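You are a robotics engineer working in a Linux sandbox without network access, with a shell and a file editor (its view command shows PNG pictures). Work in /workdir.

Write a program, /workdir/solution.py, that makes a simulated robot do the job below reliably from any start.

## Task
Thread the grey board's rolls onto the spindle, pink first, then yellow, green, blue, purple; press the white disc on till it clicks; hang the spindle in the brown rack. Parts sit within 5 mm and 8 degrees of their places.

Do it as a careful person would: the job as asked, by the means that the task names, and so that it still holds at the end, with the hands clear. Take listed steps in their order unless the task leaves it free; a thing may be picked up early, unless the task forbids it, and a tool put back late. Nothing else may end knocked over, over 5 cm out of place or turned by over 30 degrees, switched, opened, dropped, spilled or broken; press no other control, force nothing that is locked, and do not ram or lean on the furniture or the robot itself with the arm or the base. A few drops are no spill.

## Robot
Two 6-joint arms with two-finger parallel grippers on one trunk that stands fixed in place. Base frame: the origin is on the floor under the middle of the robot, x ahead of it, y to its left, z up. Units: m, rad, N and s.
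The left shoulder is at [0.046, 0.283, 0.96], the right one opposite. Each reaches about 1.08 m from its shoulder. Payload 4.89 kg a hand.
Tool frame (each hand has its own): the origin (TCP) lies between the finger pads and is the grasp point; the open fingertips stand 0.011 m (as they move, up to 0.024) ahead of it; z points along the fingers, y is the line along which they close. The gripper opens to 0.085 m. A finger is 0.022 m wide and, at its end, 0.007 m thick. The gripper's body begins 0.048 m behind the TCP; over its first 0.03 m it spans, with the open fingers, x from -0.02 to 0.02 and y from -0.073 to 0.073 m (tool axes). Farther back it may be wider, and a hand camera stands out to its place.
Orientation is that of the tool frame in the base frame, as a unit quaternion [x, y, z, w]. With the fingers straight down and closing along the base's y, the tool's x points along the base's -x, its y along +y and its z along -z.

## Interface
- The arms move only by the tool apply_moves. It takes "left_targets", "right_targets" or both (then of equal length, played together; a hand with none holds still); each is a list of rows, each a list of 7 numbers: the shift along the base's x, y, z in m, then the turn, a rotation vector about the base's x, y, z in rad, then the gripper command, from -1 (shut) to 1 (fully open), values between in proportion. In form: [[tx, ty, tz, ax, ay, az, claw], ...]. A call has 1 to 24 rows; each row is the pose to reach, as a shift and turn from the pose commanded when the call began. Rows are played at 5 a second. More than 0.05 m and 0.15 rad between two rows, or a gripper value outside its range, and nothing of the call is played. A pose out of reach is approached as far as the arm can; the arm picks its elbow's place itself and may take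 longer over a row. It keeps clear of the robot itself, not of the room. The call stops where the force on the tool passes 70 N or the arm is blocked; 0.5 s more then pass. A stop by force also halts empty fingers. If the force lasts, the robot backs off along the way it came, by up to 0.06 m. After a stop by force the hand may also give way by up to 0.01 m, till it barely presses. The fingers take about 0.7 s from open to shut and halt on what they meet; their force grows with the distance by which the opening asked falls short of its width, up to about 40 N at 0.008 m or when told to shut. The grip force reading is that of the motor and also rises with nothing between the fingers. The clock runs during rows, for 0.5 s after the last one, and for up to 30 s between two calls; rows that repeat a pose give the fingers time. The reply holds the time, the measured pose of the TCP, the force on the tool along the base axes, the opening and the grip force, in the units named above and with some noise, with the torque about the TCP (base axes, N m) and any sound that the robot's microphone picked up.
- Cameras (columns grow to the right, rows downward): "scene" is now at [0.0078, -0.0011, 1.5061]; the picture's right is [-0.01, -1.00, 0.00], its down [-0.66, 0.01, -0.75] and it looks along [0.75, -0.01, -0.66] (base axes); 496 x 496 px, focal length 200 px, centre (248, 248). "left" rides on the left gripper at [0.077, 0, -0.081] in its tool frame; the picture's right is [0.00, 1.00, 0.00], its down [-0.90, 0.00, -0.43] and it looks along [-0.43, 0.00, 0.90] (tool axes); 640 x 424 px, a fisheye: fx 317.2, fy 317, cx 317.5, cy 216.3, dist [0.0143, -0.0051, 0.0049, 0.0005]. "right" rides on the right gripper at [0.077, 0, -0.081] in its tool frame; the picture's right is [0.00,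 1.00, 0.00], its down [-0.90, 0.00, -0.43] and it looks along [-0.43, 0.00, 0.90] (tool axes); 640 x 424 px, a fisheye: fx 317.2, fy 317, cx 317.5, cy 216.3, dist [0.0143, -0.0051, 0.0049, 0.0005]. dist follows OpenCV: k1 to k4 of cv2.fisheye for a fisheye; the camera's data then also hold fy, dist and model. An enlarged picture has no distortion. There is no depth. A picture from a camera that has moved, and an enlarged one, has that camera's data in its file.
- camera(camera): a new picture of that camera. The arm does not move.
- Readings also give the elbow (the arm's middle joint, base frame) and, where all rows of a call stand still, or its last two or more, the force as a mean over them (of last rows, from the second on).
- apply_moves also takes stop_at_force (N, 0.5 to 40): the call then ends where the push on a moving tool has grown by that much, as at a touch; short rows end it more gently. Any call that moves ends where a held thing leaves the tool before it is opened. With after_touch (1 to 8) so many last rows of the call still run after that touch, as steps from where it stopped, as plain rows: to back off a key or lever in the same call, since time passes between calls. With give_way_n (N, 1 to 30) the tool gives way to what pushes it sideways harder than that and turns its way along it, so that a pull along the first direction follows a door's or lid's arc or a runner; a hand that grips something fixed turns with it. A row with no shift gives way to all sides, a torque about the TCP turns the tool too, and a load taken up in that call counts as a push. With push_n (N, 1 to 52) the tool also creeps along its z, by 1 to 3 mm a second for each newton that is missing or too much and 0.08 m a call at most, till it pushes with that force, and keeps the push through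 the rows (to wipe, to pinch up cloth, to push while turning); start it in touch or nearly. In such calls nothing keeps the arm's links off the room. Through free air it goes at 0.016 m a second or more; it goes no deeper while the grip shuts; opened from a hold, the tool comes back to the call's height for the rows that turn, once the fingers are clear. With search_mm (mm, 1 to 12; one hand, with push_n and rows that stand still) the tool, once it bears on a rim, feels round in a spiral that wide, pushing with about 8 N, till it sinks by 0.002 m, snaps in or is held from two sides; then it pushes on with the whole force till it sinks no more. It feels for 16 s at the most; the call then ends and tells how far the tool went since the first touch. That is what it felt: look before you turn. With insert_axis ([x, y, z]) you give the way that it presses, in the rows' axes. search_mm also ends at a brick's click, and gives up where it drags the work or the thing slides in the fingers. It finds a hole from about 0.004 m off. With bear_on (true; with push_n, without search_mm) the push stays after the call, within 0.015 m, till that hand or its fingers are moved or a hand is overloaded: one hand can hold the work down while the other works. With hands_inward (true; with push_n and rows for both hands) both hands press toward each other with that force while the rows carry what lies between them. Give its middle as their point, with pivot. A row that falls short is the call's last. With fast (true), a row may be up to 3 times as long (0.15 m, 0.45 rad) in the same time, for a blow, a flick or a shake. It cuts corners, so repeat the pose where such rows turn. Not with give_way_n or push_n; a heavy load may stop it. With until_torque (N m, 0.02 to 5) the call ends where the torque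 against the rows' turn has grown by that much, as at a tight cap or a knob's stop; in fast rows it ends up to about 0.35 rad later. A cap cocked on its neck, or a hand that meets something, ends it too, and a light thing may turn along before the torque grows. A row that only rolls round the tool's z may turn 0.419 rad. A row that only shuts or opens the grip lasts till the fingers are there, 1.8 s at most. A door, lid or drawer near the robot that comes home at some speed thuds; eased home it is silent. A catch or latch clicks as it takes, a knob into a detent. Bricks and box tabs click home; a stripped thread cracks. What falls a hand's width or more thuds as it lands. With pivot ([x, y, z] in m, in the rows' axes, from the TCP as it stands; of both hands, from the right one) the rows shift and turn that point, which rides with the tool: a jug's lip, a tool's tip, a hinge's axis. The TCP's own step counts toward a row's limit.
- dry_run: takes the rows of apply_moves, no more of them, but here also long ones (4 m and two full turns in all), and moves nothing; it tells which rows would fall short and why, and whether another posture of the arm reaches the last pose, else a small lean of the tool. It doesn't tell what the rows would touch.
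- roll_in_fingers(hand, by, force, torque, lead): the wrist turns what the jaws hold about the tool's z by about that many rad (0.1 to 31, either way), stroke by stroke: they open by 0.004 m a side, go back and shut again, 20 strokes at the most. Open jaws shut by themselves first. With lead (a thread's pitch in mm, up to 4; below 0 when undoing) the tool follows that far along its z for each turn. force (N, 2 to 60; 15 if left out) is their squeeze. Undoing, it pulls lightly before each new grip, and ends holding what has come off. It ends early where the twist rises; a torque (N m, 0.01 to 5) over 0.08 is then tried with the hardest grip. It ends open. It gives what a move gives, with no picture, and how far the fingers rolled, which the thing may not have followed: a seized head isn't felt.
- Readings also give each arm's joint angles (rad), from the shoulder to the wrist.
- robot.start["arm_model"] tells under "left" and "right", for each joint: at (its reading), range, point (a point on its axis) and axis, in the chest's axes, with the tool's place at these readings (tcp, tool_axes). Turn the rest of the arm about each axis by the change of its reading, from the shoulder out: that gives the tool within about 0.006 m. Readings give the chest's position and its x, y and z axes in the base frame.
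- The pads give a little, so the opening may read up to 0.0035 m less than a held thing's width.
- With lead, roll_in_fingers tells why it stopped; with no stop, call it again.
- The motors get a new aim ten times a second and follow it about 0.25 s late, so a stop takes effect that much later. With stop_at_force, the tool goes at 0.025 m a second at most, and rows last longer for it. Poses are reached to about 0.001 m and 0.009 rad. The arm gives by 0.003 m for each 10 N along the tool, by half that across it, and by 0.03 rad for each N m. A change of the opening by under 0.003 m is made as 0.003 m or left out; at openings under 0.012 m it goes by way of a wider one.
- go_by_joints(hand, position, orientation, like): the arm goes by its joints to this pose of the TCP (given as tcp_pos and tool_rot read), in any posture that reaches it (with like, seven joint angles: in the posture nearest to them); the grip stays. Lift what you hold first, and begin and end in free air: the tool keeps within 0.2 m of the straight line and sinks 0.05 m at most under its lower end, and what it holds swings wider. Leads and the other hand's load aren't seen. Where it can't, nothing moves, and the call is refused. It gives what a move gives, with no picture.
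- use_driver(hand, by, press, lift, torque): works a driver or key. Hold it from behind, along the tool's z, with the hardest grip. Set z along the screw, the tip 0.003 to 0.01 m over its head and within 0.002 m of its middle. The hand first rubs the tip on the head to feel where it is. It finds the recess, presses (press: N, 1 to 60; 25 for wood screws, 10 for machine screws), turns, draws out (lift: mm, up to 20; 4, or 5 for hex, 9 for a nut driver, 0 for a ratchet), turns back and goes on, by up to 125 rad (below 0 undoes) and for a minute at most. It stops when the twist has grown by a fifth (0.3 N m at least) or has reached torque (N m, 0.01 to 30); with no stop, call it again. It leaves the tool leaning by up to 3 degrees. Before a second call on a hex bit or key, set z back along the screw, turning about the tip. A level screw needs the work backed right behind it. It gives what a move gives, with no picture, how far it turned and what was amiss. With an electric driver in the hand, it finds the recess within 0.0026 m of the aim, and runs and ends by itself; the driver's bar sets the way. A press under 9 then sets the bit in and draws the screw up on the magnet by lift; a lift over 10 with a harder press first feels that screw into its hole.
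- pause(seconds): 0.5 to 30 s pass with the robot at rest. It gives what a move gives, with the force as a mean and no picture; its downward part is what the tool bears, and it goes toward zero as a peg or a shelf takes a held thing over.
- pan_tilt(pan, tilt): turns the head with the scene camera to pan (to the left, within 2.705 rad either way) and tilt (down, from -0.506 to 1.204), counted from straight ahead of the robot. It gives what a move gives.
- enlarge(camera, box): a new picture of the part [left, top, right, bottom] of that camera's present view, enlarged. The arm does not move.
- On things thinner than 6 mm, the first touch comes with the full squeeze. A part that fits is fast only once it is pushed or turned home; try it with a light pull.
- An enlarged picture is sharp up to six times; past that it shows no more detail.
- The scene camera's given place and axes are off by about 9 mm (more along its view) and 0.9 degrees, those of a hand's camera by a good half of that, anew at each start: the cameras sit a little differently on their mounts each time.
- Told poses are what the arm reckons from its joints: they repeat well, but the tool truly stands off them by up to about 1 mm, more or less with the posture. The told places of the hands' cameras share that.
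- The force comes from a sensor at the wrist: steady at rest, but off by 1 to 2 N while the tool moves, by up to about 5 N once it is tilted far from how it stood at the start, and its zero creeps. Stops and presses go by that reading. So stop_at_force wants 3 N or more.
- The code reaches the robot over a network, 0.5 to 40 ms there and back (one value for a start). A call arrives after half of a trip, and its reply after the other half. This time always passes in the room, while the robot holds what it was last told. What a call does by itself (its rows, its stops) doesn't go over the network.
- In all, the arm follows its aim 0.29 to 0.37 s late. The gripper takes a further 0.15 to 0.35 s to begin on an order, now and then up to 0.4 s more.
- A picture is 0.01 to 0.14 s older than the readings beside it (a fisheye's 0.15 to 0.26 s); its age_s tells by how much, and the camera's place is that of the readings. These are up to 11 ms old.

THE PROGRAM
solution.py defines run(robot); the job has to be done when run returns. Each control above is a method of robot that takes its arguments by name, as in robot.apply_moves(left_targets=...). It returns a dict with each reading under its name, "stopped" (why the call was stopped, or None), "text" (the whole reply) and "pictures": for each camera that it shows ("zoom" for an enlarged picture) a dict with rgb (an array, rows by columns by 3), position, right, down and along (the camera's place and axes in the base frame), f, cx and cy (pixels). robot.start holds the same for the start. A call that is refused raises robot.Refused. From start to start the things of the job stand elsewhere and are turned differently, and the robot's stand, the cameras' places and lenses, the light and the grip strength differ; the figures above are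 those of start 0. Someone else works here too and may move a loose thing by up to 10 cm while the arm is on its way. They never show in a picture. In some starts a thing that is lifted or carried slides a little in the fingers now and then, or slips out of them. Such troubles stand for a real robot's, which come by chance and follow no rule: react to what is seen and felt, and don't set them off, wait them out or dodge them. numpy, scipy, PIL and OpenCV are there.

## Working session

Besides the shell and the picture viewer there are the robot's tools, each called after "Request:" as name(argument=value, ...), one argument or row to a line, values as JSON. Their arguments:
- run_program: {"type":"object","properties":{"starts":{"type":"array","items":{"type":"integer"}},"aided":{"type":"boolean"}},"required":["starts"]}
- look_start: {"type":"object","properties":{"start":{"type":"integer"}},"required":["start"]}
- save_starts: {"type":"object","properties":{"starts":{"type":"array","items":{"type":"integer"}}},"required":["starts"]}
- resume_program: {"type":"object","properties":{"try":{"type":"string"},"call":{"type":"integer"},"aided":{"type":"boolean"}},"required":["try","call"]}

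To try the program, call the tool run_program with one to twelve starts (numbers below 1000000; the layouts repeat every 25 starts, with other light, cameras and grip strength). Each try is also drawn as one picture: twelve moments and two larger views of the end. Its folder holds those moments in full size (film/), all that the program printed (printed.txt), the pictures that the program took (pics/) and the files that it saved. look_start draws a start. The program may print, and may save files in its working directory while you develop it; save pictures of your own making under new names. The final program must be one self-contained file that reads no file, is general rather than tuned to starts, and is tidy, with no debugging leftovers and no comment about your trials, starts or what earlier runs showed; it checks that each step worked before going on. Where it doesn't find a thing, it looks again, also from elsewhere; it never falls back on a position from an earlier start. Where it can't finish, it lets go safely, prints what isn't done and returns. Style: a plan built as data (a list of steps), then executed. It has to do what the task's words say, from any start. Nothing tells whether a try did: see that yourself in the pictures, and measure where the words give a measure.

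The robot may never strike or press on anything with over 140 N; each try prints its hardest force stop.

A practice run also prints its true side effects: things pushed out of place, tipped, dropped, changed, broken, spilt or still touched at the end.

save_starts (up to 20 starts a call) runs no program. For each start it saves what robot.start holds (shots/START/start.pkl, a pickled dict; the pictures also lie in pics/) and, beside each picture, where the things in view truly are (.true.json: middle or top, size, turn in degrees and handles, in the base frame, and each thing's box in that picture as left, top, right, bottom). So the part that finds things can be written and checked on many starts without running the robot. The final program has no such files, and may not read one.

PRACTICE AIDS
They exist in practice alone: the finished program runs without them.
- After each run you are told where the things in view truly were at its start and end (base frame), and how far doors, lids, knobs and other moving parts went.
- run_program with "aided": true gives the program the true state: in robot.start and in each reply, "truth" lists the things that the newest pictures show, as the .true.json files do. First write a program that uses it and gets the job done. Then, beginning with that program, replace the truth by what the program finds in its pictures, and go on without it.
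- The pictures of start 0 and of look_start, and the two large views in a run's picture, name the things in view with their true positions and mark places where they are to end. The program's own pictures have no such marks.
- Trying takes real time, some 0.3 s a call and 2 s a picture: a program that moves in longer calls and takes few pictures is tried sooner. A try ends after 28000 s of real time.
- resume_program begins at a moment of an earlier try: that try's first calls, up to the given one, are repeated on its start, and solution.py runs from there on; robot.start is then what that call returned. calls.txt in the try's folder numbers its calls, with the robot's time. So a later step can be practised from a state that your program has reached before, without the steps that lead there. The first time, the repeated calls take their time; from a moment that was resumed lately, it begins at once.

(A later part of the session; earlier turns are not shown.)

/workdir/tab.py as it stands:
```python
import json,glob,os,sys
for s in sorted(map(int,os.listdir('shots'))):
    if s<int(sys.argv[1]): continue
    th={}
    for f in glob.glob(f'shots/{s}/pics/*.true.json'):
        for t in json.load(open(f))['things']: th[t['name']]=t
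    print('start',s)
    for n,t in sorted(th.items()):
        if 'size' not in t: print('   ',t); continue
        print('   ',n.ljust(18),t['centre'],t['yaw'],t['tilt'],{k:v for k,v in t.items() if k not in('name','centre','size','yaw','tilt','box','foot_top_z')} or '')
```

```bash
cd /workdir; cat src/40_arm* src/50_hand* src/60_plan*
```

```text
# ---------------------------------------------------------------- the robot's shape and reach

SHOULDER = np.array([0.06, 0.42, 0.96])
UPPER_ARM, FOREARM, WRIST_OFFSET, WRIST_LENGTH, TOOL_LENGTH = 0.425, 0.392, 0.134, 0.1, 0.242
FULL_OPENING = 0.085
PAD_HALF_WIDTH = 11 * MM
DOWN = np.diag([-1.0, 1.0, -1.0])
CAMERA_MOUNT = frame((0.077, 0, -0.081), turn((0, -0.4448, 0)) @ turn((0, 0, np.pi / 2)))


def tool_axes(heading, lean):
    """Fingers down, leaning by lean degrees toward heading; the camera trails behind them."""
    return turn(UP * np.radians(heading)) @ turn((0, -np.radians(lean), 0)) @ DOWN


def fingertip(opening):
    """How far the fingertips stand ahead of the tool point."""
    return np.interp(opening, [0.025, 0.0425, 0.055, 0.068, 0.085], [24.4, 22.8, 20.6, 17.5, 11.4]) * MM


def finger_joints(opening):
    """(y, z) in mm of a finger's pad root, its outer knee and its outer knuckle."""
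    half, tip = opening / 2 / MM, fingertip(opening) / MM
    knuckle = (np.interp(half, [0, 21, 42.5], [53, 60, 60]), np.interp(half, [0, 21, 42.5], [-64, -74, -89]))
    return (half + 7, tip - 42), (half + 23, tip - 49), knuckle


@functools.cache
def hand_balls(opening):
    """Balls (x, y, z, radius) that cover the hand, in the tool frame; the pads' come first."""
    half, tip = opening / 2 / MM, fingertip(opening) / MM
    pads = [(x, y, tip, 0) for x in (-11, 0, 11) for y in (half, half + 7)]
    pads += [(x, half + 3.7, tip - back, 3.8) for x in (-7.5, 0, 7.5) for back in range(4, 40, 7)]
    root, knee, knuckle = finger_joints(opening)
    links = [(x, *spot, 7) for x in (-7, 7) for spot in np.linspace(root, knee, 3)]
    links += [(x, *spot, 7) for x in (-12, 0, 12) for spot in np.linspace(root, (13, -80), 6)[1:]]
    links += [(x, *spot, 8) for x in (-6, 6) for spot in np.linspace(knee, knuckle, 5)]
    body = [(x, y, -57, 9) for x in (-7, 7) for y in (0, 10, 20)] + [(0, 0, -80, 22), (0, 25, -88, 20)]
    body += [(27 * np.cos(a), 27 * np.sin(a), -108, 12) for a in np.linspace(0, np.pi, 7)]
    body += [(0, 0, z, 40) for z in range(-135, -275, -27)]
    body += [(79, 0, -97, 20), (62, 0, -109, 9), (46, 0, -117, 9), (-42, 8, -93, 15), (-42, 8, -110, 15)]
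    pads, rest = (np.array(part, float) * MM for part in (pads, links + body))
    mirror = np.array([1, -1, 1, 1])
    return np.vstack([pads, pads * mirror]), np.vstack([rest, (rest * mirror)[rest[:, 1] > MM]])


def finger_solids(opening):
    """The fingers and the palm, as they block the hand camera's view."""
    half, tip = opening / 2 / MM, fingertip(opening) / MM
    root, knee, knuckle = finger_joints(opening)
    pad = [(half - 0.5, tip + 1), (half + 9, tip + 1), (half + 12, tip - 38), (half - 0.5, tip - 38)]
    links = [(half - 1, tip - 37), (knee[0] + 8, knee[1] + 8), (knuckle[0] + 8, knuckle[1] - 6),
             (0, -100), (0, -48), (min(half, 20) - 0.5, -48)]
    return [Prism([(side * y, z) for y, z in outline], (-width, width))
            for side in (-1, 1) for outline, width in ((pad, 12), (links, 20))]


def pad_solids(opening):
    """The pads' own outline (rubber, then its backing), with x along the line of closing."""
    half, tip = opening / 2 / MM, fingertip(opening) / MM
    side = [(10.75, tip - 37.5), (10.75, tip - 3.2), (5.4, tip - 0.4), (0, tip + 0.5)]
    outline = side + [(-y, z) for y, z in side[2::-1]]
    return [Prism(outline, (way * (half + a), way * (half + b)))
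            for way in (-1, 1) for a, b in ((0, 1.6), (1.6, 6.8))]


@dataclass
class Posture:
    wrist: np.ndarray    # heading of the arm, then the pitch, sway and roll of the wrist
    balls: np.ndarray    # (x, y, z, radius) along the wrist and forearm
    ease: float          # 1 well within the arm's limits, 0 at one, below 0 past it


def posture(side, pose):
    """How the arm (side 1 left, -1 right) holds the tool at pose."""
    shoulder = SHOULDER * [1, side, 1]
    x, z = pose[:3, 0], pose[:3, 2]
    centre = pose[:3, 3] - TOOL_LENGTH * z
    out = centre - shoulder
    heading = np.arctan2(out[1], out[0]) + side * np.arcsin(WRIST_OFFSET / max(np.hypot(out[0], out[1]), 0.2))
    ahead, left = turn(UP * heading).T[:2]
    link = unit(np.cross(z, left))
    pitch, sway = np.arctan2(link[2], link @ ahead), np.arcsin(np.clip(z @ left, -1, 1))
    roll = np.arctan2(np.cross(x, link) @ z, -link @ x)
    inner = centre - WRIST_LENGTH * link
    outer = inner + side * WRIST_OFFSET * left
    span = np.linalg.norm(outer - shoulder)
    ease = min((UPPER_ARM + FOREARM - 0.004 - span) / 0.025, (span - 0.32) / 0.05, (2.92 - abs(roll)) / 0.25,
               (1.25 - abs(sway)) / 0.25, (1.9 - abs(pitch)) / 0.4, (out[0] - 0.2) / 0.05, 1)
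    rise = np.arccos(min((UPPER_ARM ** 2 + span ** 2 - FOREARM ** 2) / (2 * UPPER_ARM * span), 1))
    elbow = shoulder + UPPER_ARM * turn(-left * rise) @ unit(outer - shoulder)
    spots = np.vstack([np.linspace(centre, inner - 0.02 * link, 5),
                       np.linspace(inner, outer + side * 0.02 * left, 6), np.linspace(outer, elbow, 12)[:7]])
    return Posture(np.array([heading, pitch, sway, roll]), np.column_stack([spots, [0.046] * len(spots)]), ease)


def wrist_axes(wrist):
    heading, pitch, sway, roll = wrist
    return turn(UP * heading) @ turn((0, -pitch, 0)) @ turn((sway, 0, 0)) @ DOWN @ turn(UP * roll)


def swing(side, start, goal):
    """Poses along a straight move, easing in and out, in which the wrist's joints turn evenly."""
    first, last = posture(side, start).wrist, posture(side, goal).wrist
    shift = goal[:3, 3] - start[:3, 3]
    count = int(max(np.linalg.norm(shift) / 0.028, np.abs(last - first).sum() / 0.095)) + 2
    parts = [t * t * (3 - 2 * t) for t in np.arange(1, count + 1) / count]
    return [frame(start[:3, 3] + t * shift, wrist_axes(first + t * (last - first))) for t in parts]


# ---------------------------------------------------------------- working one hand

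class Trouble(Exception):
    """Something did not go as meant; the step may be tried again after a new look round."""


class Hand:
    """One arm with its gripper and its camera."""

    def __init__(self, robot, name):
        self.robot, self.name = robot, name
        self.side = 1 if name == "left" else -1
        self.reading = robot.start
        self.aim = self.pose             # the pose last commanded
        self.asked = FULL_OPENING        # the opening last commanded
        self.load = None                 # the thing held, in the tool frame
        self.correction = np.zeros(7)    # the camera's shift, turn and change of focal length
        self.mat_colour = None
        self.lens = self._view(robot.start["pictures"][name])

    @property
    def pose(self):
        turned = Rotation.from_quat(self.reading[self.name + "_tool_rot"])
        return frame(self.reading[self.name + "_tcp_pos"], turned.as_matrix())

    @property
    def opening(self):
        return self.reading[self.name + "_grip_width"]

    @property
    def force(self):
        return np.array(self.reading[self.name + "_wrist_force"])

    def play(self, poses, **options):
        """Moves through the poses; returns whether it got to their end."""
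        for first in range(0, len(poses), 24):
            batch = poses[first:first + 24]
            claw = 2 * self.asked / FULL_OPENING - 1
            rows = [[*(pose - self.aim)[:3, 3], *rotvec_of(pose[:3, :3] @ self.aim[:3, :3].T), claw] for pose in batch]
            self.reading = self.robot.apply_moves(**{self.name + "_targets": np.array(rows).tolist()}, **options)
            stopped = self.reading["stopped"]
            self.aim = self.pose if stopped else batch[-1]
            if self.load and self.opening < self.asked + 2 * MM:
                name, self.load = self.load.name, None
                raise Trouble(f"the {name} slipped out of the fingers")
            if stopped:
                return False
        return True

    def follow(self, poses):
        if not self.play(poses + poses[-1:] * 2):
            raise Trouble(f"the {self.name} arm was stopped: {self.reading['stopped']}")

    def move(self, goal):
        self.follow(swing(self.side, self.aim, goal))

    def feel(self, goal, force):
        """Goes straight to the goal, or until it is pushed back that hard; returns how far short it is."""
        shift, spin = (goal - self.aim)[:3, 3], rotvec_of(goal[:3, :3] @ self.aim[:3, :3].T)
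        count = int(np.clip(np.linalg.norm(shift) / (4 * MM), 2, 22))
        poses = [nudged(self.aim, np.append(shift, spin) * (i + 1) / count) for i in range(count)]
        self.play(poses + poses[-1:], stop_at_force=force)
        return float((goal - self.pose)[:3, 3] @ unit(shift))

    def grip(self, opening):
        self.asked = float(np.clip(opening, 0, FULL_OPENING))
        self.play([self.aim] * 3)

    def _view(self, picture):
        return View(picture, self.pose[:3, 3], self.correction, self.opening, self.mat_colour)

    def look(self):
        return self._view(self.robot.camera(camera=self.name)["pictures"][self.name])

    def look_at(self, things, margin=10 * MM):
        """An enlarged picture of the part of the view that holds the things."""
        points = np.vstack([thing.edges(self.pose[:3, 3], 10 * MM)[0] for thing in things])
        points = (points[:, None] + margin * np.vstack([np.eye(3), -np.eye(3)])).reshape(-1, 3)
        pixels = self.lens.project(to_world(self.lens.tool @ inverse(self.pose), points))
        size = np.array(self.lens.rgb.shape[1::-1])
        low, high = np.clip(pixels.min(axis=0), 0, size), np.clip(pixels.max(axis=0), 0, size)
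        half = np.clip((high - low).max() / 2, 55, size.min() / 2 - 1)
        centre = np.clip((low + high) / 2, half, size - half)
        box = [int(edge) for edge in (*(centre - half), *(centre + half))]
        return self._view(self.robot.enlarge(camera=self.name, box=box)["pictures"]["zoom"])


# ---------------------------------------------------------------- choosing ways and grips

SPINS = [frame(axes=turn(UP * angle)) for angle in np.radians(np.arange(0, 360, 15))]
DESK = [block((-2000, 2000), (-2000, 2000), (-100, -8.7)), block((-117.5, 117.5), (-290, 290), (-50, 0))]
CLUTTER = [block((190, 900), (-900, 900), (-50, 32))]


class Space:
    """The known things as obstacles."""

    def __init__(self, board, things):
        self.board = board
        self.things = [Thing("ground", DESK, board.pose), *things]
        self.clutter = Thing("clutter", CLUTTER, board.pose)

    def room(self, side, pose, opening, load=None, beside=(), caution=1):
        """From 1 for plenty of room at a pose down to 0 or less where the arm touches or can't reach.

        The things named in beside are those that the hand is meant to work close to.
        """
        stance = posture(side, pose)
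        if stance.ease <= 0:
            return stance.ease
        pads, rest = hand_balls(round(opening, 3))
        carried = np.zeros((0, 3)) if load is None else load.edges(np.zeros(3), 8 * MM)[0]
        centres = np.vstack([to_world(pose, np.vstack([carried, pads[:, :3], rest[:, :3]])), stance.balls[:, :3]])
        radii = np.concatenate([np.zeros(len(carried)), pads[:, 3], rest[:, 3], stance.balls[:, 3]])
        counts = [len(carried), len(pads), len(rest), len(stance.balls)]
        wanted, close = (np.repeat(gaps, counts) * MM for gaps in ([5, 5, 8, 20], [np.nan, 0.7, 4, 15]))
        bulky = radii > 10 * MM
        room = min(stance.ease, np.min(self.clutter.distance(centres[bulky]) - radii[bulky]) / (10 * MM))
        for thing in self.things:
            gaps = thing.distance(centres, within=0.11) - radii
            room = min(room, np.nanmin(gaps / (close if thing.name in beside else caution * wanted)))
        return room

    def least_room(self, side, poses, floor, *more, **options):
        """The least room along the poses; gives up once it is under floor."""
        least = 1
        for pose in poses:
            least = min(least, self.room(side, pose, *more, **options))
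            if least <= floor:
                break
        return least

    def route(self, hand, goal):
        """Legs of poses that take a hand to the goal over everything, with a load as low as it safely goes."""
        side, start, opening = hand.side, hand.aim, max(hand.opening, hand.asked)
        options = dict(load=hand.load, caution=3)
        enough = 0.9 * min(self.room(side, pose, opening, **options) for pose in (start, goal))
        short = np.linalg.norm((goal - start)[:3, 3]) < 0.07
        heights = (0, 0.07, 0.11, 0.15, 0.19, 0.24, 0.3) if short or hand.load else (0.18, 0.24, 0.3)
        best, chosen = min(0, enough - 0.1), None
        for height in heights:
            stops = [start, *(raised(side, pose, self.board.place[2] + height) for pose in (start, goal)), goal]
            legs = [swing(side, a, b) for a, b in zip(stops, stops[1:]) if a is not b]
            room = self.least_room(side, itertools.chain(*legs), best, opening, **options)
            if room > best:
                best, chosen = room, legs
            if best >= max(enough, 0):
                break
        if chosen is None:
            raise Trouble(f"no clear way for the {hand.name} hand")
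        return chosen


def raised(side, pose, height):
    """The pose lifted to a height, and drawn in toward the shoulder where the reach asks for it."""
    if pose[2, 3] >= height:
        return pose
    lifted = shifted(pose, (height - pose[2, 3]) * UP)
    inward = unit((SHOULDER * [1, side, 1] - pose[:3, 3]) * (1 - UP))
    choices = [shifted(lifted, 0.015 * i * inward) for i in range(10)]
    return max(choices, key=lambda choice: min(posture(side, choice).ease, 0.6))


def viewpoint(space, hand, target, heading, lean, distance):
    """A free pose of the hand whose camera faces the target from as near that side as it can."""
    wanted = tool_axes(heading, lean) @ CAMERA_MOUNT[:3, :3]
    choices = [tool_axes(heading + aside, lean + more) for aside in range(-120, 121, 20) for more in range(-10, 41, 10)]
    for axes in sorted(choices, key=lambda axes: -np.sum((axes @ CAMERA_MOUNT[:3, :3] * wanted) @ [0.2, 0.2, 1])):
        pose = frame(target - axes @ to_world(CAMERA_MOUNT, distance * UP), axes)
        if space.room(hand.side, pose, hand.opening, hand.load, caution=4) > 0.6:
            return pose
    return None


@dataclass
class Grip:
    pose: np.ndarray     # of the tool, in the thing's frame
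    width: float
    gap: float           # between each open finger and the thing
    standoff: float      # how far back along the fingers the last look is taken
    cost: float


def ring_grips(radius, leans):
    """Grips across a ring, the fingers' lowest corner just above its lower face."""
    for (lean, cost), (height, gap, more) in itertools.product(leans, ((1.5, 7, 0), (1.5, 4, 0.25), (4, 5, 0.4))):
        axes, way = tool_axes(0, lean), np.copysign(1, lean)
        corner = np.array([-way * max(11 - 0.15 * abs(lean), 3), 0, height]) * MM
        place = corner - axes @ (way * PAD_HALF_WIDTH, 0, fingertip(2 * radius))
        yield Grip(frame(place, axes), 2 * radius, gap * MM, 0.05, cost + more)


def shaft_grips(radius, leans, heights):
    """Grips across the spindle at some heights, the fingertips reaching past its axis."""
    for (lean, cost), (i, height), (depth, gap, more) in itertools.product(
            leans, enumerate(heights), ((11, 11, 0), (7, 6, 0.25))):
        axes = tool_axes(0, lean)
        place = height * MM * UP - axes[:, 2] * (fingertip(2 * radius) - depth * MM)
        yield Grip(frame(place, axes), 2 * radius, gap * MM, 0.085, cost + more + 0.06 * i)


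ROLL_GRIPS = list(ring_grips(ROLL_RADIUS, [(-25, 0), (-35, 0.1), (25, 0.3), (-45, 0.3), (-60, 0.5)]))
DISC_GRIPS = list(ring_grips(DISC_RADIUS, [(-15, 0), (-25, 0.1), (0, 0.15), (20, 0.3), (-40, 0.4), (-60, 0.6)]))
BARE_GRIPS = list(shaft_grips(BARREL_RADIUS, [(-25, 0), (25, 0.1), (-65, 0.2), (45, 0.2), (-80, 0.3), (-45, 0.35),
                                              (60, 0.35)], (62, 76, 48)))
SHIFTING_GRIPS = list(shaft_grips(BARREL_RADIUS, [(lean * way, abs(lean - 90) / 300) for way in (-1, 1)
                                                  for lean in range(30, 151, 15)], (52, 40)))
LOADED_GRIPS = list(shaft_grips(ROLL_RADIUS, [(60, 0), (52, 0.05), (68, 0.1), (45, 0.2), (-65, 0.4), (-75, 0.4),
                                              (80, 0.3), (-55, 0.5), (-90, 0.5)], (61, 69, 53)))


@dataclass
class Seat:
    """Where a thing is to go."""
    host: Thing          # what takes it; the way in runs down this thing's axis
    poses: list          # of the thing in the host's frame, best first; its spin is free
    entry: float         # the length of the way in


def grasp_room(space, side, thing, grip, pose, floor=0):
    """The room for coming in along the fingers to a grasp at pose and shutting them."""
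    opening = grip.width + 2 * grip.gap
    backs = (fingertip(opening) - fingertip(grip.width), -grip.standoff, -0.015, -0.035)
    poses = [pose @ frame(back * UP) for back in backs] + [shifted(pose, 0.025 * UP)]
    return space.least_room(side, poses, floor, opening, beside=("ground", thing.name))


def best_grasp(space, side, thing, grip, floor):
    """The room and the tool's pose in the thing's frame, for the best spin of a grip."""
    best, chosen = floor, None
    choices = [spin @ grip.pose for spin in SPINS]
    if len(thing.solids) == 1 and thing.name != "spindle" and thing.axis[2] < 0.6:
        choices += [thing.at(np.eye(4)).flipped().pose @ choice for choice in choices]
    for choice in sorted(choices, key=lambda choice: awkwardness(side, thing.pose @ choice)):
        room = grasp_room(space, side, thing, grip, thing.pose @ choice, best)
        if room > best:
            best, chosen = room, choice
        if best > 0.95:
            break
    return best, chosen


def best_seating(space, side, load, width, seat, floor):
    """The room and the thing's pose in the host's frame, for the best way of seating a load."""
    best, chosen = floor, None
    for rank, pose in enumerate(seat.poses):
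        tools = [(seat.host.pose @ pose @ spin @ inverse(load.pose), pose @ spin) for spin in SPINS]
        for tool, choice in sorted(tools, key=lambda pair: awkwardness(side, pair[0])):
            poses = [shifted(tool, part * seat.entry * seat.host.axis) for part in (0, 1, 0.5)]
            room = space.least_room(side, poses, best, width + 2 * RELEASE_GAP, load, beside=("ground", seat.host.name))
            if room * 0.97 ** rank > best:
                best, chosen = room * 0.97 ** rank, choice
            if best > 0.9:
                return best, chosen
    return best, chosen


def awkwardness(side, pose):
    stance = posture(side, pose)
    return abs(stance.wrist[2]) + 0.1 * abs(stance.wrist[3]) + 0.5 * abs(stance.wrist[1] - 0.4) - 2 * stance.ease


def choose_grasp(space, hands, thing, grips, seat):
    """The hand, grip and tool pose (in the thing's frame) that suit both the pick and the seat; or None."""
    best, chosen = -np.inf, None
    rest = Space(space.board, [other for other in space.things[1:] if other.name != thing.name])
    hands = sorted(hands, key=lambda hand: -hand.side * (thing.middle[1] + seat.host.place[1]))
    for grip, hand in itertools.product(sorted(grips, key=lambda grip: grip.cost), hands):
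        floor = max(best + grip.cost + 0.04, 0.1)
        if floor >= 1:
            break
        room, pose = best_grasp(space, hand.side, thing, grip, floor)
        if pose is None:
            continue
        more, seating = best_seating(rest, hand.side, thing.at(inverse(pose)), grip.width, seat, floor)
        if seating is not None:
            best, chosen = min(room, more) - grip.cost, (hand, grip, pose)
    return chosen


RELEASE_GAP = 4 * MM
```

```bash
cd /workdir; cat src/70_job* src/80_run* src/90_debug*; cat dev/build.sh; ls runs dev
```

```text
# ---------------------------------------------------------------- the job's skills

SURVEY = [  # from the board's middle: ahead and outward; the hand's heading outward, its lean; the distance
    (0.00, 0.00, -25, 5, 0.38), (-0.03, 0.19, 0, 5, 0.36), (0.00, 0.21, 70, -5, 0.31),
    (0.02, 0.17, 0, -20, 0.35), (0.13, 0.06, -15, 15, 0.34), (0.00, 0.10, -80, 0, 0.32),
]
SPOTS_AHEAD = [(0.75, 0.12), (0.75, 0.4), (0.95, 0.2), (0.55, 0.2)]   # where each hand looks for the board


class Job:
    """What is known about the things, and the skills that move them."""

    def __init__(self, robot):
        self.hands = [Hand(robot, "left"), Hand(robot, "right")]
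        self.board = None
        self.things = {}     # those that are at rest, by name

    def others(self, *names):
        return [thing for thing in self.things.values() if thing.name not in names]

    def space(self):
        return Space(self.board, self.things.values())

    def holder(self):
        return next((hand for hand in self.hands if hand.load), None)

    # ---- moving about

    def travel(self, hand, goal):
        for leg in self.space().route(hand, goal):
            hand.follow(leg)

    def park(self, hand):
        goal = frame((0.47, 0.48 * hand.side, 1.05), tool_axes(0, 0))
        if np.linalg.norm((goal - hand.aim)[:3, 3]) > 0.01:
            self.travel(hand, goal)

    def make_way(self, hand):
        self.park(self.hands[hand is self.hands[0]])

    def view_from(self, hand, target, heading, lean, distance):
        """Takes the hand to a viewpoint; returns whether it has one."""
        pose = viewpoint(self.space(), hand, target, heading, lean, distance)
        if pose is not None:
            self.make_way(hand)
            self.travel(hand, pose)
        return pose is not None

    # ---- looking

    def find_board(self):
        self.board = Thing("board", SHAPES["board"], frame((0.8, 0, DESK_HEIGHT + BOARD_THICKNESS)))
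        views = []
        for ahead, outward in SPOTS_AHEAD:
            for hand in self.hands:
                if self.view_from(hand, np.array([ahead, outward * hand.side, DESK_HEIGHT]), 0, -5, 0.4):
                    views.append(hand.look())
            if board := find_board(views):
                self.board = board
                return
        raise Trouble("the grey board is not to be seen")

    def look_round(self):
        """Pictures of the whole board by the hands that are empty."""
        free = [hand for hand in self.hands if not hand.load]
        views = []
        for side in (-1, 1):
            hand = max(free, key=lambda hand: hand.side * side)
            for ahead, outward, heading, lean, distance in SURVEY:
                target = self.board.place + (ahead, outward * side, 0)
                if self.view_from(hand, target, heading * side, lean, distance):
                    views.append(hand.look())
                    views[-1].balance(self.board)
                    hand.mat_colour = views[-1].mat_colour
        return views

    def find_things(self):
        views = self.look_round()
        for hand in self.hands:
            calibrate_on_pads([view for view in views if view.correction is hand.correction][:4])
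        calibrate(views, [self.board], (8, 8, 6, 6, 4, 4, 3, 3, 2, 2, 1.5, 1, 1))
        for name in ("rack", "spindle", *COLOURS, "disc", "socket"):
            thing = Thing(name, SHAPES[name], np.eye(4))
            found = search(thing, views, self.board, self.others(), 0.15 if name == "spindle" else 0.06)
            if found is None:
                raise Trouble(f"the {name} is not to be seen")
            self.things[name] = found
        calibrate(views, [self.board, *self.things.values()], (2, 1.5, 1.5, 1, 1, 1))
        self.things["socket"] = settled(self.things["socket"], self.board)

    def check(self, hand, name):
        """Takes a close look at a thing that is at rest, and notes where it is."""
        thing = self.things[name]
        found = track(thing, [hand.look_at([thing])], self.others(name), turns=TIPS)
        if found is None:
            raise Trouble(f"the {name} is not where it was")
        self.things[name] = found
        return found

    def sight(self, hand, host):
        """Sees in one picture how the load lies in the fingers and where its host is."""
        load = hand.load.at(hand.pose @ hand.load.pose)
        view = hand.look_at([load, host])
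        rest = self.others(host.name)
        load = track(load, [view], [host, *rest], turns=np.outer((-0.5, -0.25, 0.25, 0.5), view.tool[:3, 1]))
        if load is None:
            raise Trouble(f"the {hand.load.name} does not show in the fingers")
        hand.load = load.at(inverse(view.tool) @ load.pose)
        found = track(host, [view], [load, *rest])
        if found is None:
            raise Trouble(f"the {host.name} is not where it was")
        self.things[host.name] = found
        return found

    # ---- picking up and putting down

    def pick_up(self, name, grips, seat):
        thing = self.things[name]
        choice = choose_grasp(self.space(), self.hands, thing, grips, seat)
        if choice is None:
            raise Trouble(f"neither hand can take the {name} as it lies")
        hand, grip, pose = choice
        back = frame(-grip.standoff * UP)
        self.make_way(hand)
        hand.grip(grip.width + 2 * grip.gap)
        self.travel(hand, thing.pose @ pose @ back)
        thing = self.check(hand, name)
        grasp = thing.pose @ pose
        if grasp_room(self.space(), hand.side, thing, grip, grasp, -9) < -1:
            raise Trouble(f"the {name} lies otherwise than it seemed")
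        hand.move(grasp @ back)
        if hand.feel(grasp, 6) > 1.5 * MM:
            hand.move(grasp @ back)
            raise Trouble(f"the fingers met something on their way to the {name}")
        hand.grip(grip.width - 8 * MM)
        if abs(hand.opening - grip.width) > 4 * MM:
            hand.grip(grip.width + 2 * grip.gap)
            hand.move(grasp @ back)
            raise Trouble(f"the fingers did not close on the {name}")
        hand.load = thing.at(inverse(hand.pose) @ thing.pose)
        del self.things[name]
        hand.move(shifted(hand.aim, 0.025 * UP))
        return hand

    def line_up(self, hand, seat):
        """Brings the load to the mouth of its seat; returns the tool's pose with the load home."""
        host = seat.host
        _, seating = best_seating(self.space(), hand.side, hand.load, hand.opening, seat, 0)
        if seating is None:
            raise Trouble(f"the {hand.load.name} cannot be seated as it is held")
        home = host.pose @ seating @ inverse(hand.load.pose)
        mouth = shifted(home, seat.entry * host.axis)
        self.travel(hand, sighting_pose(self.space(), hand, mouth, host))
        host = self.sight(hand, host)
        home = host.pose @ seating @ inverse(hand.load.pose)
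        hand.move(shifted(home, seat.entry * host.axis))
        return home

    def let_go(self, hand, resting, way_out):
        hand.load = None
        hand.grip(hand.opening + 2 * RELEASE_GAP + MM)
        if resting:
            self.things[resting.name] = resting
        hand.move(shifted(hand.aim, way_out))

    # ---- the steps

    def stand_spindle(self):
        seat = Seat(self.things["socket"], [frame((SOCKET_HEIGHT - PIN_LENGTH) * UP)], PIN_LENGTH + 5 * MM)
        hand = self.holder() or self.pick_up("spindle", BARE_GRIPS, seat)
        home = self.line_up(hand, seat)
        short = hand.feel(shifted(home, -2 * MM * UP), 6)
        if short > 5 * MM:
            hand.move(shifted(home, seat.entry * UP))
            raise Trouble("the spindle's pin missed the socket")
        socket = settled(self.things["socket"], self.board)
        self.let_go(hand, hand.load.at(socket.pose @ seat.poses[0]), 0.075 * UP)
        self.check(hand, "spindle")

    def thread(self, colour):
        spindle = self.things["spindle"]
        lift = FLANGE_TOP + COLOURS.index(colour) * ROLL_WIDTH
        seat = Seat(spindle, [frame(lift * UP)], SPINDLE_LENGTH + 6 * MM - lift)
        hand = self.holder() or self.pick_up(colour, ROLL_GRIPS, seat)
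        home = self.line_up(hand, seat)
        short = hand.feel(shifted(home, MM * UP), 5)
        if short > DISC_SEAT - 8 * MM - lift:
            hand.move(shifted(home, seat.entry * UP))
            raise Trouble(f"the {colour} roll did not go onto the spindle")
        spindle = self.things["spindle"]
        loaded = Thing("spindle", spindle.solids + [roll_shape(colour, lift / MM)], spindle.pose)
        self.let_go(hand, loaded, (seat.entry + 5 * MM - short) * UP)

    def put_disc_on(self):
        seat = Seat(self.things["spindle"], [frame(DISC_SEAT * UP)], SPINDLE_LENGTH + 5 * MM - DISC_SEAT)
        hand = self.holder() or self.pick_up("disc", DISC_GRIPS, seat)
        home = self.line_up(hand, seat)
        short = hand.feel(shifted(home, -MM * UP), 5)
        self.disc_hand, self.disc_home = hand, home


TIPS = [(0.3, 0, 0), (-0.3, 0, 0), (0, 0.3, 0), (0, -0.3, 0)]


def sighting_pose(space, hand, mouth, host):
    """A pose near the mouth of a seat from which the load hides little of its host."""
    aside = -unit(mouth[:3, 0] * (1 - UP))
    choices = [shifted(mouth, far * turn(UP * angle) @ aside + 0.012 * UP)
               for far in (0.035, 0.02, 0) for angle in (0, 0.8, -0.8)]
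    return max(choices, key=lambda pose: min(space.room(hand.side, pose, hand.opening, hand.load), 0.5))


# ---------------------------------------------------------------- the plan

PLAN = [
    ("find the grey board", Job.find_board),
    ("find the things", Job.find_things),
    ("stand the spindle in the board's socket", Job.stand_spindle),
    *[(f"thread the {colour} roll", functools.partial(Job.thread, colour=colour)) for colour in COLOURS],
    ("put the white disc on", Job.put_disc_on),
]


def run(robot):
    job = Job(robot)
    for what, step in PLAN:
        step(job)


# ================================================================ DEV ONLY
import pickle, time, traceback
_LOG = []; _N = [0]; _TRUTH = {}; _JOB = []; _KEEP = []
def _say(*a): _LOG.append(' '.join(str(x) for x in a))
def _mm(v): return np.round(np.asarray(v) * 1000, 1).tolist()
def _short(k): return k.split()[0] if 'washi roll' in k else {'end disc':'disc','wooden spindle':'spindle','walnut tape rack':'rack'}.get(k)
class _Spy:
    def __init__(s, robot): s.r = robot; s.start = robot.start; s.Refused = robot.Refused; s.n = 0
    def __getattr__(s, name):
        def call(**k):
            r = getattr(s.r, name)(**k); s.n += 1
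            for t in r.get('truth') or []:
                if _short(t['name']): _TRUTH[_short(t['name'])] = (s.n, t)
            odd = {q: r[q] for q in r if 'sound' in q or 'heard' in q or 'mic' in q}
            if r.get('stopped') or odd or 'click' in r['text'] or 'thud' in r['text']: _say(f'  [{s.n}] {name} stopped={r.get("stopped")}', odd)
            return r
        return call
_fit = fit_edges; _LAST = []
def fit_edges(thing, views, others, slack, spread):
    r = _fit(thing, views, others, slack, spread); _LAST.append(r); return r
def _overlay(view, things, others, name):
    im = view.rgb[..., ::-1].copy()
    for t in things:
        for o in outlines_of(t, [view], others):
            for (u, v), k in zip(view.project(to_world(t.pose, o.points)), o.match(t.pose, .5 * MM).merit):
                cv2.circle(im, (int(u * 16), int(v * 16)), 22, (0, 255, 0) if k > .2 else (0, 0, 255), -1, cv2.LINE_AA, 4)
    cv2.imwrite(name, im)
def _truth(t, n=None):
    if t.name not in _TRUTH: return ''
    k, tr = _TRUTH[t.name]
    return f"true@{k} {_mm(t.middle - tr['centre'])} tilt {np.degrees(angle_between(t.axis, UP)):.1f}/{tr['tilt']}"
_track = track
def track(thing, views, others, *a, **k):
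    _LAST.clear(); r = _track(thing, views, others, *a, **k); t, held = max(_LAST, key=lambda f: f[1]); _N[0] += 1
    _say(f'  [{_JOB[1].n}] track#{_N[0]} {thing.name} sup {held:.2f} n{len(_LAST)} moved {_mm(t.middle - thing.middle)} turned {np.degrees(angle_between(t.axis, thing.axis)):.1f}', _truth(t), '' if r else 'LOST')
    if len(views) == 1:
        _overlay(views[0], [t], others, f'dbg_{_N[0]:02d}_{thing.name}.jpg')
        _KEEP.append((_N[0], _pack(views[0]), [(x.name, len(x.solids), x.pose) for x in (thing, t, *others)], a, k, _TRUTH.get(thing.name)))
    return r
_search = search
def search(thing, views, *a, **k):
    _LAST.clear(); r = _search(thing, views, *a, **k)
    _say(f'  search {thing.name}', sorted([round(h, 2) for _, h in _LAST])[::-1][:4], 'NONE' if r is None else f'at {_mm(r.middle)} ' + _truth(r))
    return r
_vinit = View.__init__
def _vi(self, picture, place, correction, opening, *a, **k):
    _vinit(self, picture, place, correction, opening, *a, **k); self._args = (picture, place, correction, opening)
View.__init__ = _vi
def _pack(v):
    p, place, c, w = v._args
    return ({**p, 'rgb': cv2.imencode('.png', p['rgb'])[1]}, place, 'left' if c is _JOB[0].hands[0].correction else 'right', c.copy(), w, v.mat_colour)
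def _wrap(cls, name, after=None, before=None):
    f = getattr(cls, name)
    def g(self, *a, **k):
        if before: before(self, *a, **k)
        r = f(self, *a, **k)
        if after: after(self, r, *a, **k)
        return r
    setattr(cls, name, g)
_wrap(Hand, 'feel', lambda h, r, goal, force, **k: _say(f'  [{_JOB[1].n}] feel short {r * 1000:.1f} off {_mm((h.pose - goal)[:3, 3])} F {h.force.round(1).tolist()}'))
_wrap(Hand, 'grip', lambda h, r, w: _say(f'  [{_JOB[1].n}] grip {h.name} {w * 1000:.1f} -> {h.opening * 1000:.1f} {h.reading[h.name + "_finger_force"]}N'))
_SURVEYS = []
_wrap(Job, 'look_round', lambda j, r, *a, **k: _SURVEYS.append([_pack(v) for v in r]))
_choose = choose_grasp
def choose_grasp(space, hands, thing, grips, seat):
    r = _choose(space, hands, thing, grips, seat)
    _say('  grasp', thing.name, r and f'{r[0].name} lean {np.degrees(np.arctan2(-r[1].pose[2, 0], -r[1].pose[2, 2])):.0f} cost {r[1].cost:.2f}'); return r
_tinit = Trouble.__init__
def _ti(self, *a): _tinit(self, *a); _say(f'!! [{_JOB[1].n}] TROUBLE', *a)
Trouble.__init__ = _ti
_jinit = Job.__init__
def _ji(self, robot): _JOB[:] = [self, robot]; _jinit(self, robot)
Job.__init__ = _ji
def _step(what, step):
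    def g(job): _say(f'== [{_JOB[1].n}] {what}'); return step(job)
    return g
PLAN = [(p[0], _step(p[0], p[1]), *p[2:]) for p in PLAN]
_run = run
def run(robot):
    t0 = time.process_time()
    try:
        _run(_Spy(robot))
        if '_extra' in globals(): _extra(*_JOB)
    except Exception as e:
        _say(traceback.format_exc()[-900:] if not isinstance(e, Trouble) else ''); print('EXC', repr(e)[:150])
    _say('cpu', round(time.process_time() - t0), 'calls', _JOB[1].n, [_mm(h.correction) for h in _JOB[0].hands])
    open('log.txt', 'w').write('\n'.join(_LOG) + '\n')
    pickle.dump(dict(surveys=_SURVEYS, tracks=_KEEP, truth=_TRUTH, board=_JOB[0].board.pose), open('dbg.pkl', 'wb'))
#!/bin/bash
# build.sh [final] [extra.py]
cd /workdir
if [ "$1" = final ]; then cat src/[0-8]*.py > solution.py; else cat src/*.py $1 > solution.py; fi
python3 -c "import ast;ast.parse(open('solution.py').read())" && wc -l solution.py
dev:
base0.py
build.sh
cal0.py
data.py
fix2.pkl
hand0.py
lib.py
measure.py
mos.py
rect.py
show_survey.py
t_b.py
t_b2.py
t_cal.py
t_col.py
t_f.py
t_f2.py
t_find.py
t_kin.py
t_plan.py
t_see.py
t_set.py

runs:
002_start1
004_start1
005_start2
006_start16
007_start0
007_start1
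007_start10
007_start11
007_start12
007_start3
007_start4
007_start5
007_start6
007_start7
007_start8
007_start9
008_start13
008_start14
008_start15
008_start16
008_start17
008_start18
008_start19
008_start20
008_start21
008_start22
008_start23
008_start24
009_start1
```

```bash
cd /workdir; cat runs/009_start1/log.txt | cut -c1-170; tail -12 runs/009_start1/calls.txt | cut -c1-200; ls runs/009_start1 | head -50; python3 tab.py 1 | head -30
```

```text
== [0] find the grey board
== [6] find the things
  search rack [0.44, 0.44, 0.44, 0.13] at [764.3, -255.7, 791.4] true@31 [-0.7, 0.3, 0.4] tilt 0.2/0
  search spindle [0.47, 0.28, 0.28, 0.25] at [888.8, 235.6, 816.2] true@31 [-0.2, -0.4, 0.2] tilt 0.2/0
  search pink [0.49, 0.37, 0.37] at [830.5, 16.8, 766.1] true@31 [-0.5, -0.2, 0.1] tilt 2.0/0
  search yellow [0.51, 0.34, 0.34] at [905.0, -249.8, 765.8] true@31 [-1.0, 0.2, -0.2] tilt 3.3/0
  search green [0.5, 0.34, 0.34] at [795.8, 252.8, 766.2] true@31 [-0.2, -0.2, 0.2] tilt 1.8/0
  search blue [0.55, 0.28, 0.28] at [684.0, -27.5, 766.2] true@31 [-0.0, 0.5, 0.2] tilt 0.5/0
  search purple [0.47, 0.27, 0.27] at [799.8, 165.5, 766.4] true@31 [-0.2, -0.5, 0.4] tilt 2.6/0
  search disc [0.54, 0.37, 0.35, 0.26] at [885.2, 128.3, 763.3] true@31 [0.2, -0.7, 0.3] tilt 1.0/0
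  search socket [0.46, 0.46, 0.17] at [815.2, 64.2, 765.3] 
== [31] stand the spindle in the board's socket
  grasp spindle left lean -25 cost 0.00
  [32] grip left 49.0 -> 49.3 0.0N
  [37] track#1 spindle sup 0.54 n1 moved [-0.5, 0.2, -0.9] turned 0.3 true@37 [-0.7, -0.3, -0.7] tilt 0.5/0 
  [39] feel short 0.3 off [0.1, -0.1, 0.3] F [0.6, -0.1, 0.7]
  [40] grip left 19.0 -> 26.3 25.8N
  [45] track#2 spindle sup 0.56 n1 moved [0.6, -0.1, -0.1] turned 0.8 true@45 [0.4, -0.4, -1.2] tilt 0.6/0 
  [45] track#3 socket sup 0.59 n1 moved [-0.2, 0.1, 0.2] turned 0.7  
  [47] feel short 1.6 off [0.2, 0.5, 1.6] F [1.5, -0.8, 4.3]
  [48] grip left 35.3 -> 35.3 0.2N
  [50] track#4 spindle sup 0.54 n1 moved [-0.3, 0.2, 0.1] turned 0.3 true@50 [-0.3, -0.4, -0.3] tilt 0.3/0 
== [50] thread the pink roll
  grasp pink right lean -25 cost 0.00
  [54] grip right 57.0 -> 57.1 0.0N
  [58] track#5 pink sup 0.66 n1 moved [-0.1, 0.1, -0.4] turned 2.3 true@58 [-0.7, -0.1, -0.3] tilt 0.3/0 
  [60] feel short 0.2 off [0.1, -0.6, -0.0] F [-0.8, -0.1, 0.0]
  [61] grip right 35.0 -> 43.1 33.6N
  [65] track#6 pink sup 0.64 n1 moved [0.3, -0.5, 0.1] turned 0.2 true@65 [-0.8, -0.1, -0.6] tilt 0.4/0 
  [65] track#7 spindle sup 0.47 n1 moved [-1.0, -0.2, 0.8] turned 0.9 true@65 [-1.3, -0.6, 0.5] tilt 0.7/0 
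  [67] feel short -0.1 off [0.3, -0.1, -0.1] F [-0.3, 0.2, 0.2]
  [68] grip right 52.1 -> 52.4 0.1N
== [69] thread the yellow roll
  grasp yellow right lean -25 cost 0.00
  [70] grip right 57.0 -> 57.1 0.1N
  [76] track#8 yellow sup 0.73 n1 moved [0.2, 0.4, -0.4] turned 5.3 true@76 [-0.9, 0.5, -0.8] tilt 0.4/0 
  [78] feel short -0.8 off [0.2, -0.5, -0.6] F [0.1, 0.3, 0.2]
  [79] grip right 35.0 -> 43.1 34.2N
  [85] track#9 yellow sup 0.72 n1 moved [0.5, -0.2, -0.0] turned 0.3 true@85 [-1.1, -0.4, -1.2] tilt 0.6/0 
  [85] track#10 spindle sup 0.45 n1 moved [0.3, 0.6, 0.0] turned 1.0 true@85 [-1.1, -0.0, 0.5] tilt 0.4/0 
  [87] feel short -0.9 off [0.1, -0.7, -0.9] F [-0.4, 0.3, -0.1]
  [88] grip right 52.1 -> 52.4 0.1N
== [89] thread the green roll
  grasp green left lean -25 cost 0.00
  [94] grip left 57.0 -> 57.1 0.0N
  [97] track#11 green sup 0.69 n1 moved [0.2, 0.1, -1.3] turned 2.3 true@97 [0.1, -0.1, -0.9] tilt 0.1/0 
  [99] feel short 0.1 off [-0.4, -0.0, 0.3] F [-0.8, -0.2, -0.8]
  [100] grip left 35.0 -> 42.8 33.6N
  [105] track#12 green sup 0.73 n1 moved [-0.0, -0.2, -0.0] turned 0.3 true@105 [0.0, 0.3, -1.5] tilt 0.4/0 
  [105] track#13 spindle sup 0.58 n1 moved [0.5, -0.3, -0.7] turned 0.3 true@105 [-0.5, -0.3, -0.2] tilt 0.1/0 
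  [107] feel short -0.2 off [-0.7, -0.0, -0.2] F [1.8, -0.5, 0.4]
  [108] grip left 51.8 -> 52.1 0.0N
== [109] thread the blue roll
  grasp blue left lean -25 cost 0.00
  [110] grip left 57.0 -> 56.8 0.0N
  [114] track#14 blue sup 0.75 n1 moved [-0.1, -0.7, -0.9] turned 0.8 true@114 [-0.0, -0.1, -0.8] tilt 0.1/0 
  [116] feel short 0.5 off [-0.3, 0.6, 0.4] F [1.4, -0.7, 0.9]
  [117] grip left 35.0 -> 43.1 33.3N
  [120] track#15 blue sup 0.76 n1 moved [-0.2, 0.3, 0.4] turned 0.1 true@120 [-0.5, -0.0, -1.6] tilt 0.5/1 
  [120] track#16 spindle sup 0.59 n1 moved [-0.8, -0.4, 0.1] turned 1.2 true@120 [-1.3, -0.7, -0.1] tilt 1.0/0 
  [122] feel short 0.2 off [-0.5, 0.6, 0.2] F [1.1, -0.6, 0.8]
  [123] grip left 52.1 -> 52.4 0.1N
== [124] thread the purple roll
  grasp purple left lean -25 cost 0.00
  [125] grip left 57.0 -> 57.1 0.1N
  [129] track#17 purple sup 0.66 n1 moved [-0.2, -0.2, -1.3] turned 3.2 true@129 [-0.4, -0.7, -0.9] tilt 0.1/0 
  [131] feel short -0.2 off [0.0, 0.3, -0.2] F [1.4, -0.8, 0.3]
  [132] grip left 35.0 -> 42.8 33.7N
  [136] track#18 purple sup 0.71 n1 moved [0.2, 0.1, 0.0] turned 0.3 true@136 [-0.1, -0.5, -1.9] tilt 0.8/1 
  [136] track#19 spindle sup 0.60 n1 moved [0.7, 0.4, 0.1] turned 1.2 true@136 [-0.7, -0.3, 0.0] tilt 0.1/0 
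  [138] feel short -0.0 off [-0.3, 0.3, -0.0] F [1.8, -0.5, 1.0]
  [139] grip left 51.8 -> 52.1 0.2N
== [140] put the white disc on
  grasp disc left lean -15 cost 0.00
  [141] grip left 54.0 -> 54.9 0.0N
  [145] track#20 disc sup 0.62 n1 moved [-0.0, 0.0, -0.6] turned 2.4 true@145 [0.1, -0.7, -0.2] tilt 1.8/0 
  [147] feel short 0.5 off [-0.0, 0.4, 0.5] F [1.3, -0.4, 0.9]
  [148] grip left 32.0 -> 38.9 25.5N
  [152] track#21 disc sup 0.56 n1 moved [-0.2, 0.2, -0.3] turned 1.4 true@152 [-0.7, 0.5, -1.1] tilt 1.3/2 
  [152] track#22 spindle sup 0.66 n1 moved [0.2, 0.0, -0.3] turned 0.1 true@152 [-0.5, -0.2, -0.3] tilt 0.1/0 
  [154] apply_moves stopped=stopped in row 7 (left hand): the force on the tool changed by as much as was asked; the commanded pose now lies on the row's line, as far alo
  [154] feel short 1.9 off [-0.5, 0.4, 1.9] F [1.4, -0.8, 1.2]
cpu 39 calls 154 [[1.3, 2.6, 3.0, 3.3, -4.1, 3.0, -2.0], [-1.1, 2.5, -2.6, 4.7, 7.7, 7.6, 0.1]]
143 368.7 s apply_moves
144 370.8 s apply_moves
145 370.8 s enlarge
146 372.4 s apply_moves
147 375.7 s apply_moves
148 378.1 s apply_moves
149 379.5 s apply_moves
150 381.7 s apply_moves
151 384.0 s apply_moves
152 384.0 s enlarge
153 386.1 s apply_moves
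154 388.2 s apply_moves
calls.txt
dbg.pkl
dbg_01_spindle.jpg
dbg_02_spindle.jpg
dbg_03_socket.jpg
dbg_04_spindle.jpg
dbg_05_pink.jpg
dbg_06_pink.jpg
dbg_07_spindle.jpg
dbg_08_yellow.jpg
dbg_09_yellow.jpg
dbg_10_spindle.jpg
dbg_11_green.jpg
dbg_12_green.jpg
dbg_13_spindle.jpg
dbg_14_blue.jpg
dbg_15_blue.jpg
dbg_16_spindle.jpg
dbg_17_purple.jpg
dbg_18_purple.jpg
dbg_19_spindle.jpg
dbg_20_disc.jpg
dbg_21_disc.jpg
dbg_22_spindle.jpg
film
film.png
log.txt
pics
printed.txt
solution.py
start 1
    blue washi roll    [0.684, -0.028, 0.766] 126.0 0 
    end disc           [0.885, 0.129, 0.763] 125.0 0 
    green washi roll   [0.796, 0.253, 0.766] 137.0 0 
    pink washi roll    [0.831, 0.017, 0.766] 8.0 0 
    purple washi roll  [0.8, 0.166, 0.766] 158.0 0 
    walnut tape rack   [0.765, -0.256, 0.791] -25.0 0 
    wooden spindle     [0.889, 0.236, 0.816] 71.0 0 
    yellow washi roll  [0.906, -0.25, 0.766] 4.0 0 
start 2
    blue washi roll    [0.674, -0.201, 0.766] 45.0 0 
    end disc           [0.681, -0.289, 0.761] 60.0 19 
    green washi roll   [0.653, 0.161, 0.766] -114.0 0 
    grey craft board   [0.75, 0.01, 0.761] -90.0 0 
    pink washi roll    [0.858, 0.156, 0.766] -39.0 0 
    purple washi roll  [0.697, -0.002, 0.766] -55.0 0 
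    walnut tape rack   [0.729, -0.1, 0.791] -13.0 0 
    wooden spindle     [0.946, -0.049, 0.766] 89.0 95 
    yellow washi roll  [0.816, -0.26, 0.766] 88.0 0 
start 3
    blue washi roll    [0.894, -0.037, 0.766] 74.0 0 
    end disc           [0.684, 0.044, 0.762] -111.0 23 
    green washi roll   [0.793, -0.207, 0.766] -163.0 0 
    pink washi roll    [0.698, -0.092, 0.766] 80.0 0 
    purple washi roll  [0.739, 0.144, 0.766] 41.0 0 
    walnut tape rack   [0.909, -0.186, 0.791] 56.0 0 
    wooden spindle     [0.773, -0.116, 0.787] 154.0 90 
    yellow washi roll  [0.781, -0.121, 0.766] -150.0 0 
start 4
    blue washi roll    [0.745, -0.208, 0.766] 178.0 0 Traceback (most recent call last):
  File "/workdir/tab.py", line 10, in <module>
    print('   ',n.ljust(18),t['centre'],t['yaw'],t['tilt'],{k:v for k,v in t.items() if k not in('name','centre','size','yaw','tilt','box','foot_top_z')} or '')
    ~~~~~^^^^^^^^^^^^^^^^^^^^^^^^^^^^^^^^^^^^^^^^^^^^^^^^^^^^^^^^^^^^^^^^^^^^^^^^^^^^^^^^^^^^^^^^^^^^^^^^^^^^^^^^^^^^^^^^^^^^^^^^^^^^^^^^^^^^^^^^^^^^^^^^^^^^^^^
BrokenPipeError: [Errno 32] Broken pipe
```

```bash
cd /workdir; cat > solution.py <<'EOF'
import numpy as np
def run(robot):
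    r = robot.start
    print([k for k in r])
    claw = 2*0.032/0.085-1
    for i in range(10):
        r = robot.apply_moves(left_targets=[[0,0,-0.001,0,0,0,claw],[0,0,-0.0015,0,0,0,claw],[0,0,-0.0015,0,0,0,claw],[0,0,-0.0015,0,0,0,claw]])
        print(i, r['left_tcp_pos'], r['left_wrist_force'], r['left_grip_width'], r['stopped'], [k for k in r if k not in robot.start])
        if 'lick' in r['text']:
            print(r['text']); break
EOF
```

```text
(no output)
```

Request:
resume_program(
  try="009_start1",
  call=154,
  aided=true,
)

```text
start 1: the program ran to its end; ended at 403 s after 10 calls; force stops 0; side effects: washi disc is still touched; picture: runs/010_start1/film.png
truly, at the start (base frame, m): walnut tape rack middle [0.765, -0.256, 0.791], turned -25.0 degrees; wooden spindle middle [0.889, 0.236, 0.816], turned 71.0 degrees; pink washi roll middle [0.831, 0.017, 0.766], turned 8.0 degrees; yellow washi roll middle [0.906, -0.25, 0.766], turned 4.0 degrees; green washi roll middle [0.796, 0.253, 0.766], turned 137.0 degrees; blue washi roll middle [0.684, -0.028, 0.766], turned 126.0 degrees; purple washi roll middle [0.8, 0.166, 0.766], turned 158.0 degrees; end disc middle [0.885, 0.129, 0.763], turned 125.0 degrees
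truly, at the end (base frame, m): walnut tape rack middle [0.765, -0.256, 0.791], turned -25.0 degrees; wooden spindle middle [0.815, 0.065, 0.818], turned 110.0 degrees; pink washi roll middle [0.814, 0.064, 0.784], turned -21.0 degrees; yellow washi roll middle [0.815, 0.064, 0.799], turned 94.0 degrees; green washi roll middle [0.814, 0.065, 0.814], turned -34.0 degrees; blue washi roll middle [0.814, 0.065, 0.829], turned 137.0 degrees; purple washi roll middle [0.815, 0.065, 0.844], turned 145.0 degrees; end disc middle [0.815, 0.065, 0.86], turned 108.0 degrees; grey craft board middle [0.796, -0.01, 0.761], turned -89.0 degrees; pen cap middle [0.949, 0.29, 0.756], turned -88.0 degrees; black journal pen middle [0.947, 0.344, 0.755], turned -88.0 degrees; torn length of washi tape middle [1.124, -0.044, 0.767], its own corners [[1.131, -0.014, 0.755], [1.148, -0.035, 0.755], [1.148, -0.035, 0.778], [1.131, -0.014, 0.778]], 19% lying open; vintage label tape roll middle [1.126, -0.042, 0.767], turned -88.0 degrees; squared page middle [1.155, -0.021, 0.754], turned to 180.0 degrees (shut 0.0, open 180.0); journal front cover middle [1.155, -0.02, 0.752], turned to 180.0 degrees (shut 0.0, open 180.0); wide lime tape roll middle [1.131, 0.241, 0.766], turned 67.0 degrees
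truly, parts that move: checked page turns from 0 (shut) to 180 (open) degrees: -0 at the start, -0 to -0 on the way, -0 at the end; squared page turns from 0 (shut) to 180 (open) degrees: 180 at the start, 180 to 180 on the way, 180 at the end; journal front cover turns from 0 (shut) to 180 (open) degrees: 180 at the start, 180 to 180 on the way, 180 at the end; tea-stained page turns from 0 (shut) to 180 (open) degrees: -0 at the start, -0 to -0 on the way, -0 at the end
['stopped', 'text', 'clock', 'left_tcp_pos', 'left_tool_rot', 'left_wrist_force', 'left_torque', 'left_grip_width', 'left_finger_force', 'left_joint angles', 'left_elbow', 'right_tcp_pos', 'right_tool_rot', 'right_wrist_force', 'right_torque', 'right_grip_width', 'right_finger_force', 'right_joint angles', 'right_elbow', "left joints allow a turn about the tool's z of", 'chest position', 'chest axes', 'head pan, tilt', 'stopped in row 7 (left hand)', 'truth', 'pictures', 'arm_model']
0 [0.8105, 0.0649, 0.8826] [1.1, -0.7, 4.2] 0.0389 None ['left_mean force', 'right_mean force']
1 [0.8107, 0.0647, 0.8825] [1.2, -0.7, 5.7] 0.0389 None ['left_mean force', 'right_mean force']
2 [0.8109, 0.0646, 0.8825] [1.1, -0.7, 7.4] 0.0389 None ['left_mean force', 'right_mean force']
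3 [0.8109, 0.0643, 0.8822] [0.0, 0.1, 10.8] 0.0389 None ['left_mean force', 'right_mean force']
4 [0.8109, 0.0645, 0.8821] [-0.5, 0.1, 12.3] 0.0389 None ['left_mean force', 'right_mean force']
5 [0.8107, 0.0643, 0.882] [0.7, 0.3, 15.4] 0.0389 None ['left_mean force', 'right_mean force']
6 [0.811, 0.0645, 0.8817] [0.2, 0.2, 16.9] 0.0389 None ['left_mean force', 'right_mean force']
7 [0.8109, 0.0646, 0.8812] [0.4, -0.8, 17.9] 0.0389 None ['left_mean force', 'right_mean force']
8 [0.8106, 0.0643, 0.8797] [-0.5, 0.7, 18.6] 0.0389 None ['left_mean force', 'right_mean force', 'heard']
9 [0.8107, 0.0643, 0.8793] [-0.6, 0.9, 20.4] 0.0389 None ['left_mean force', 'right_mean force']
```

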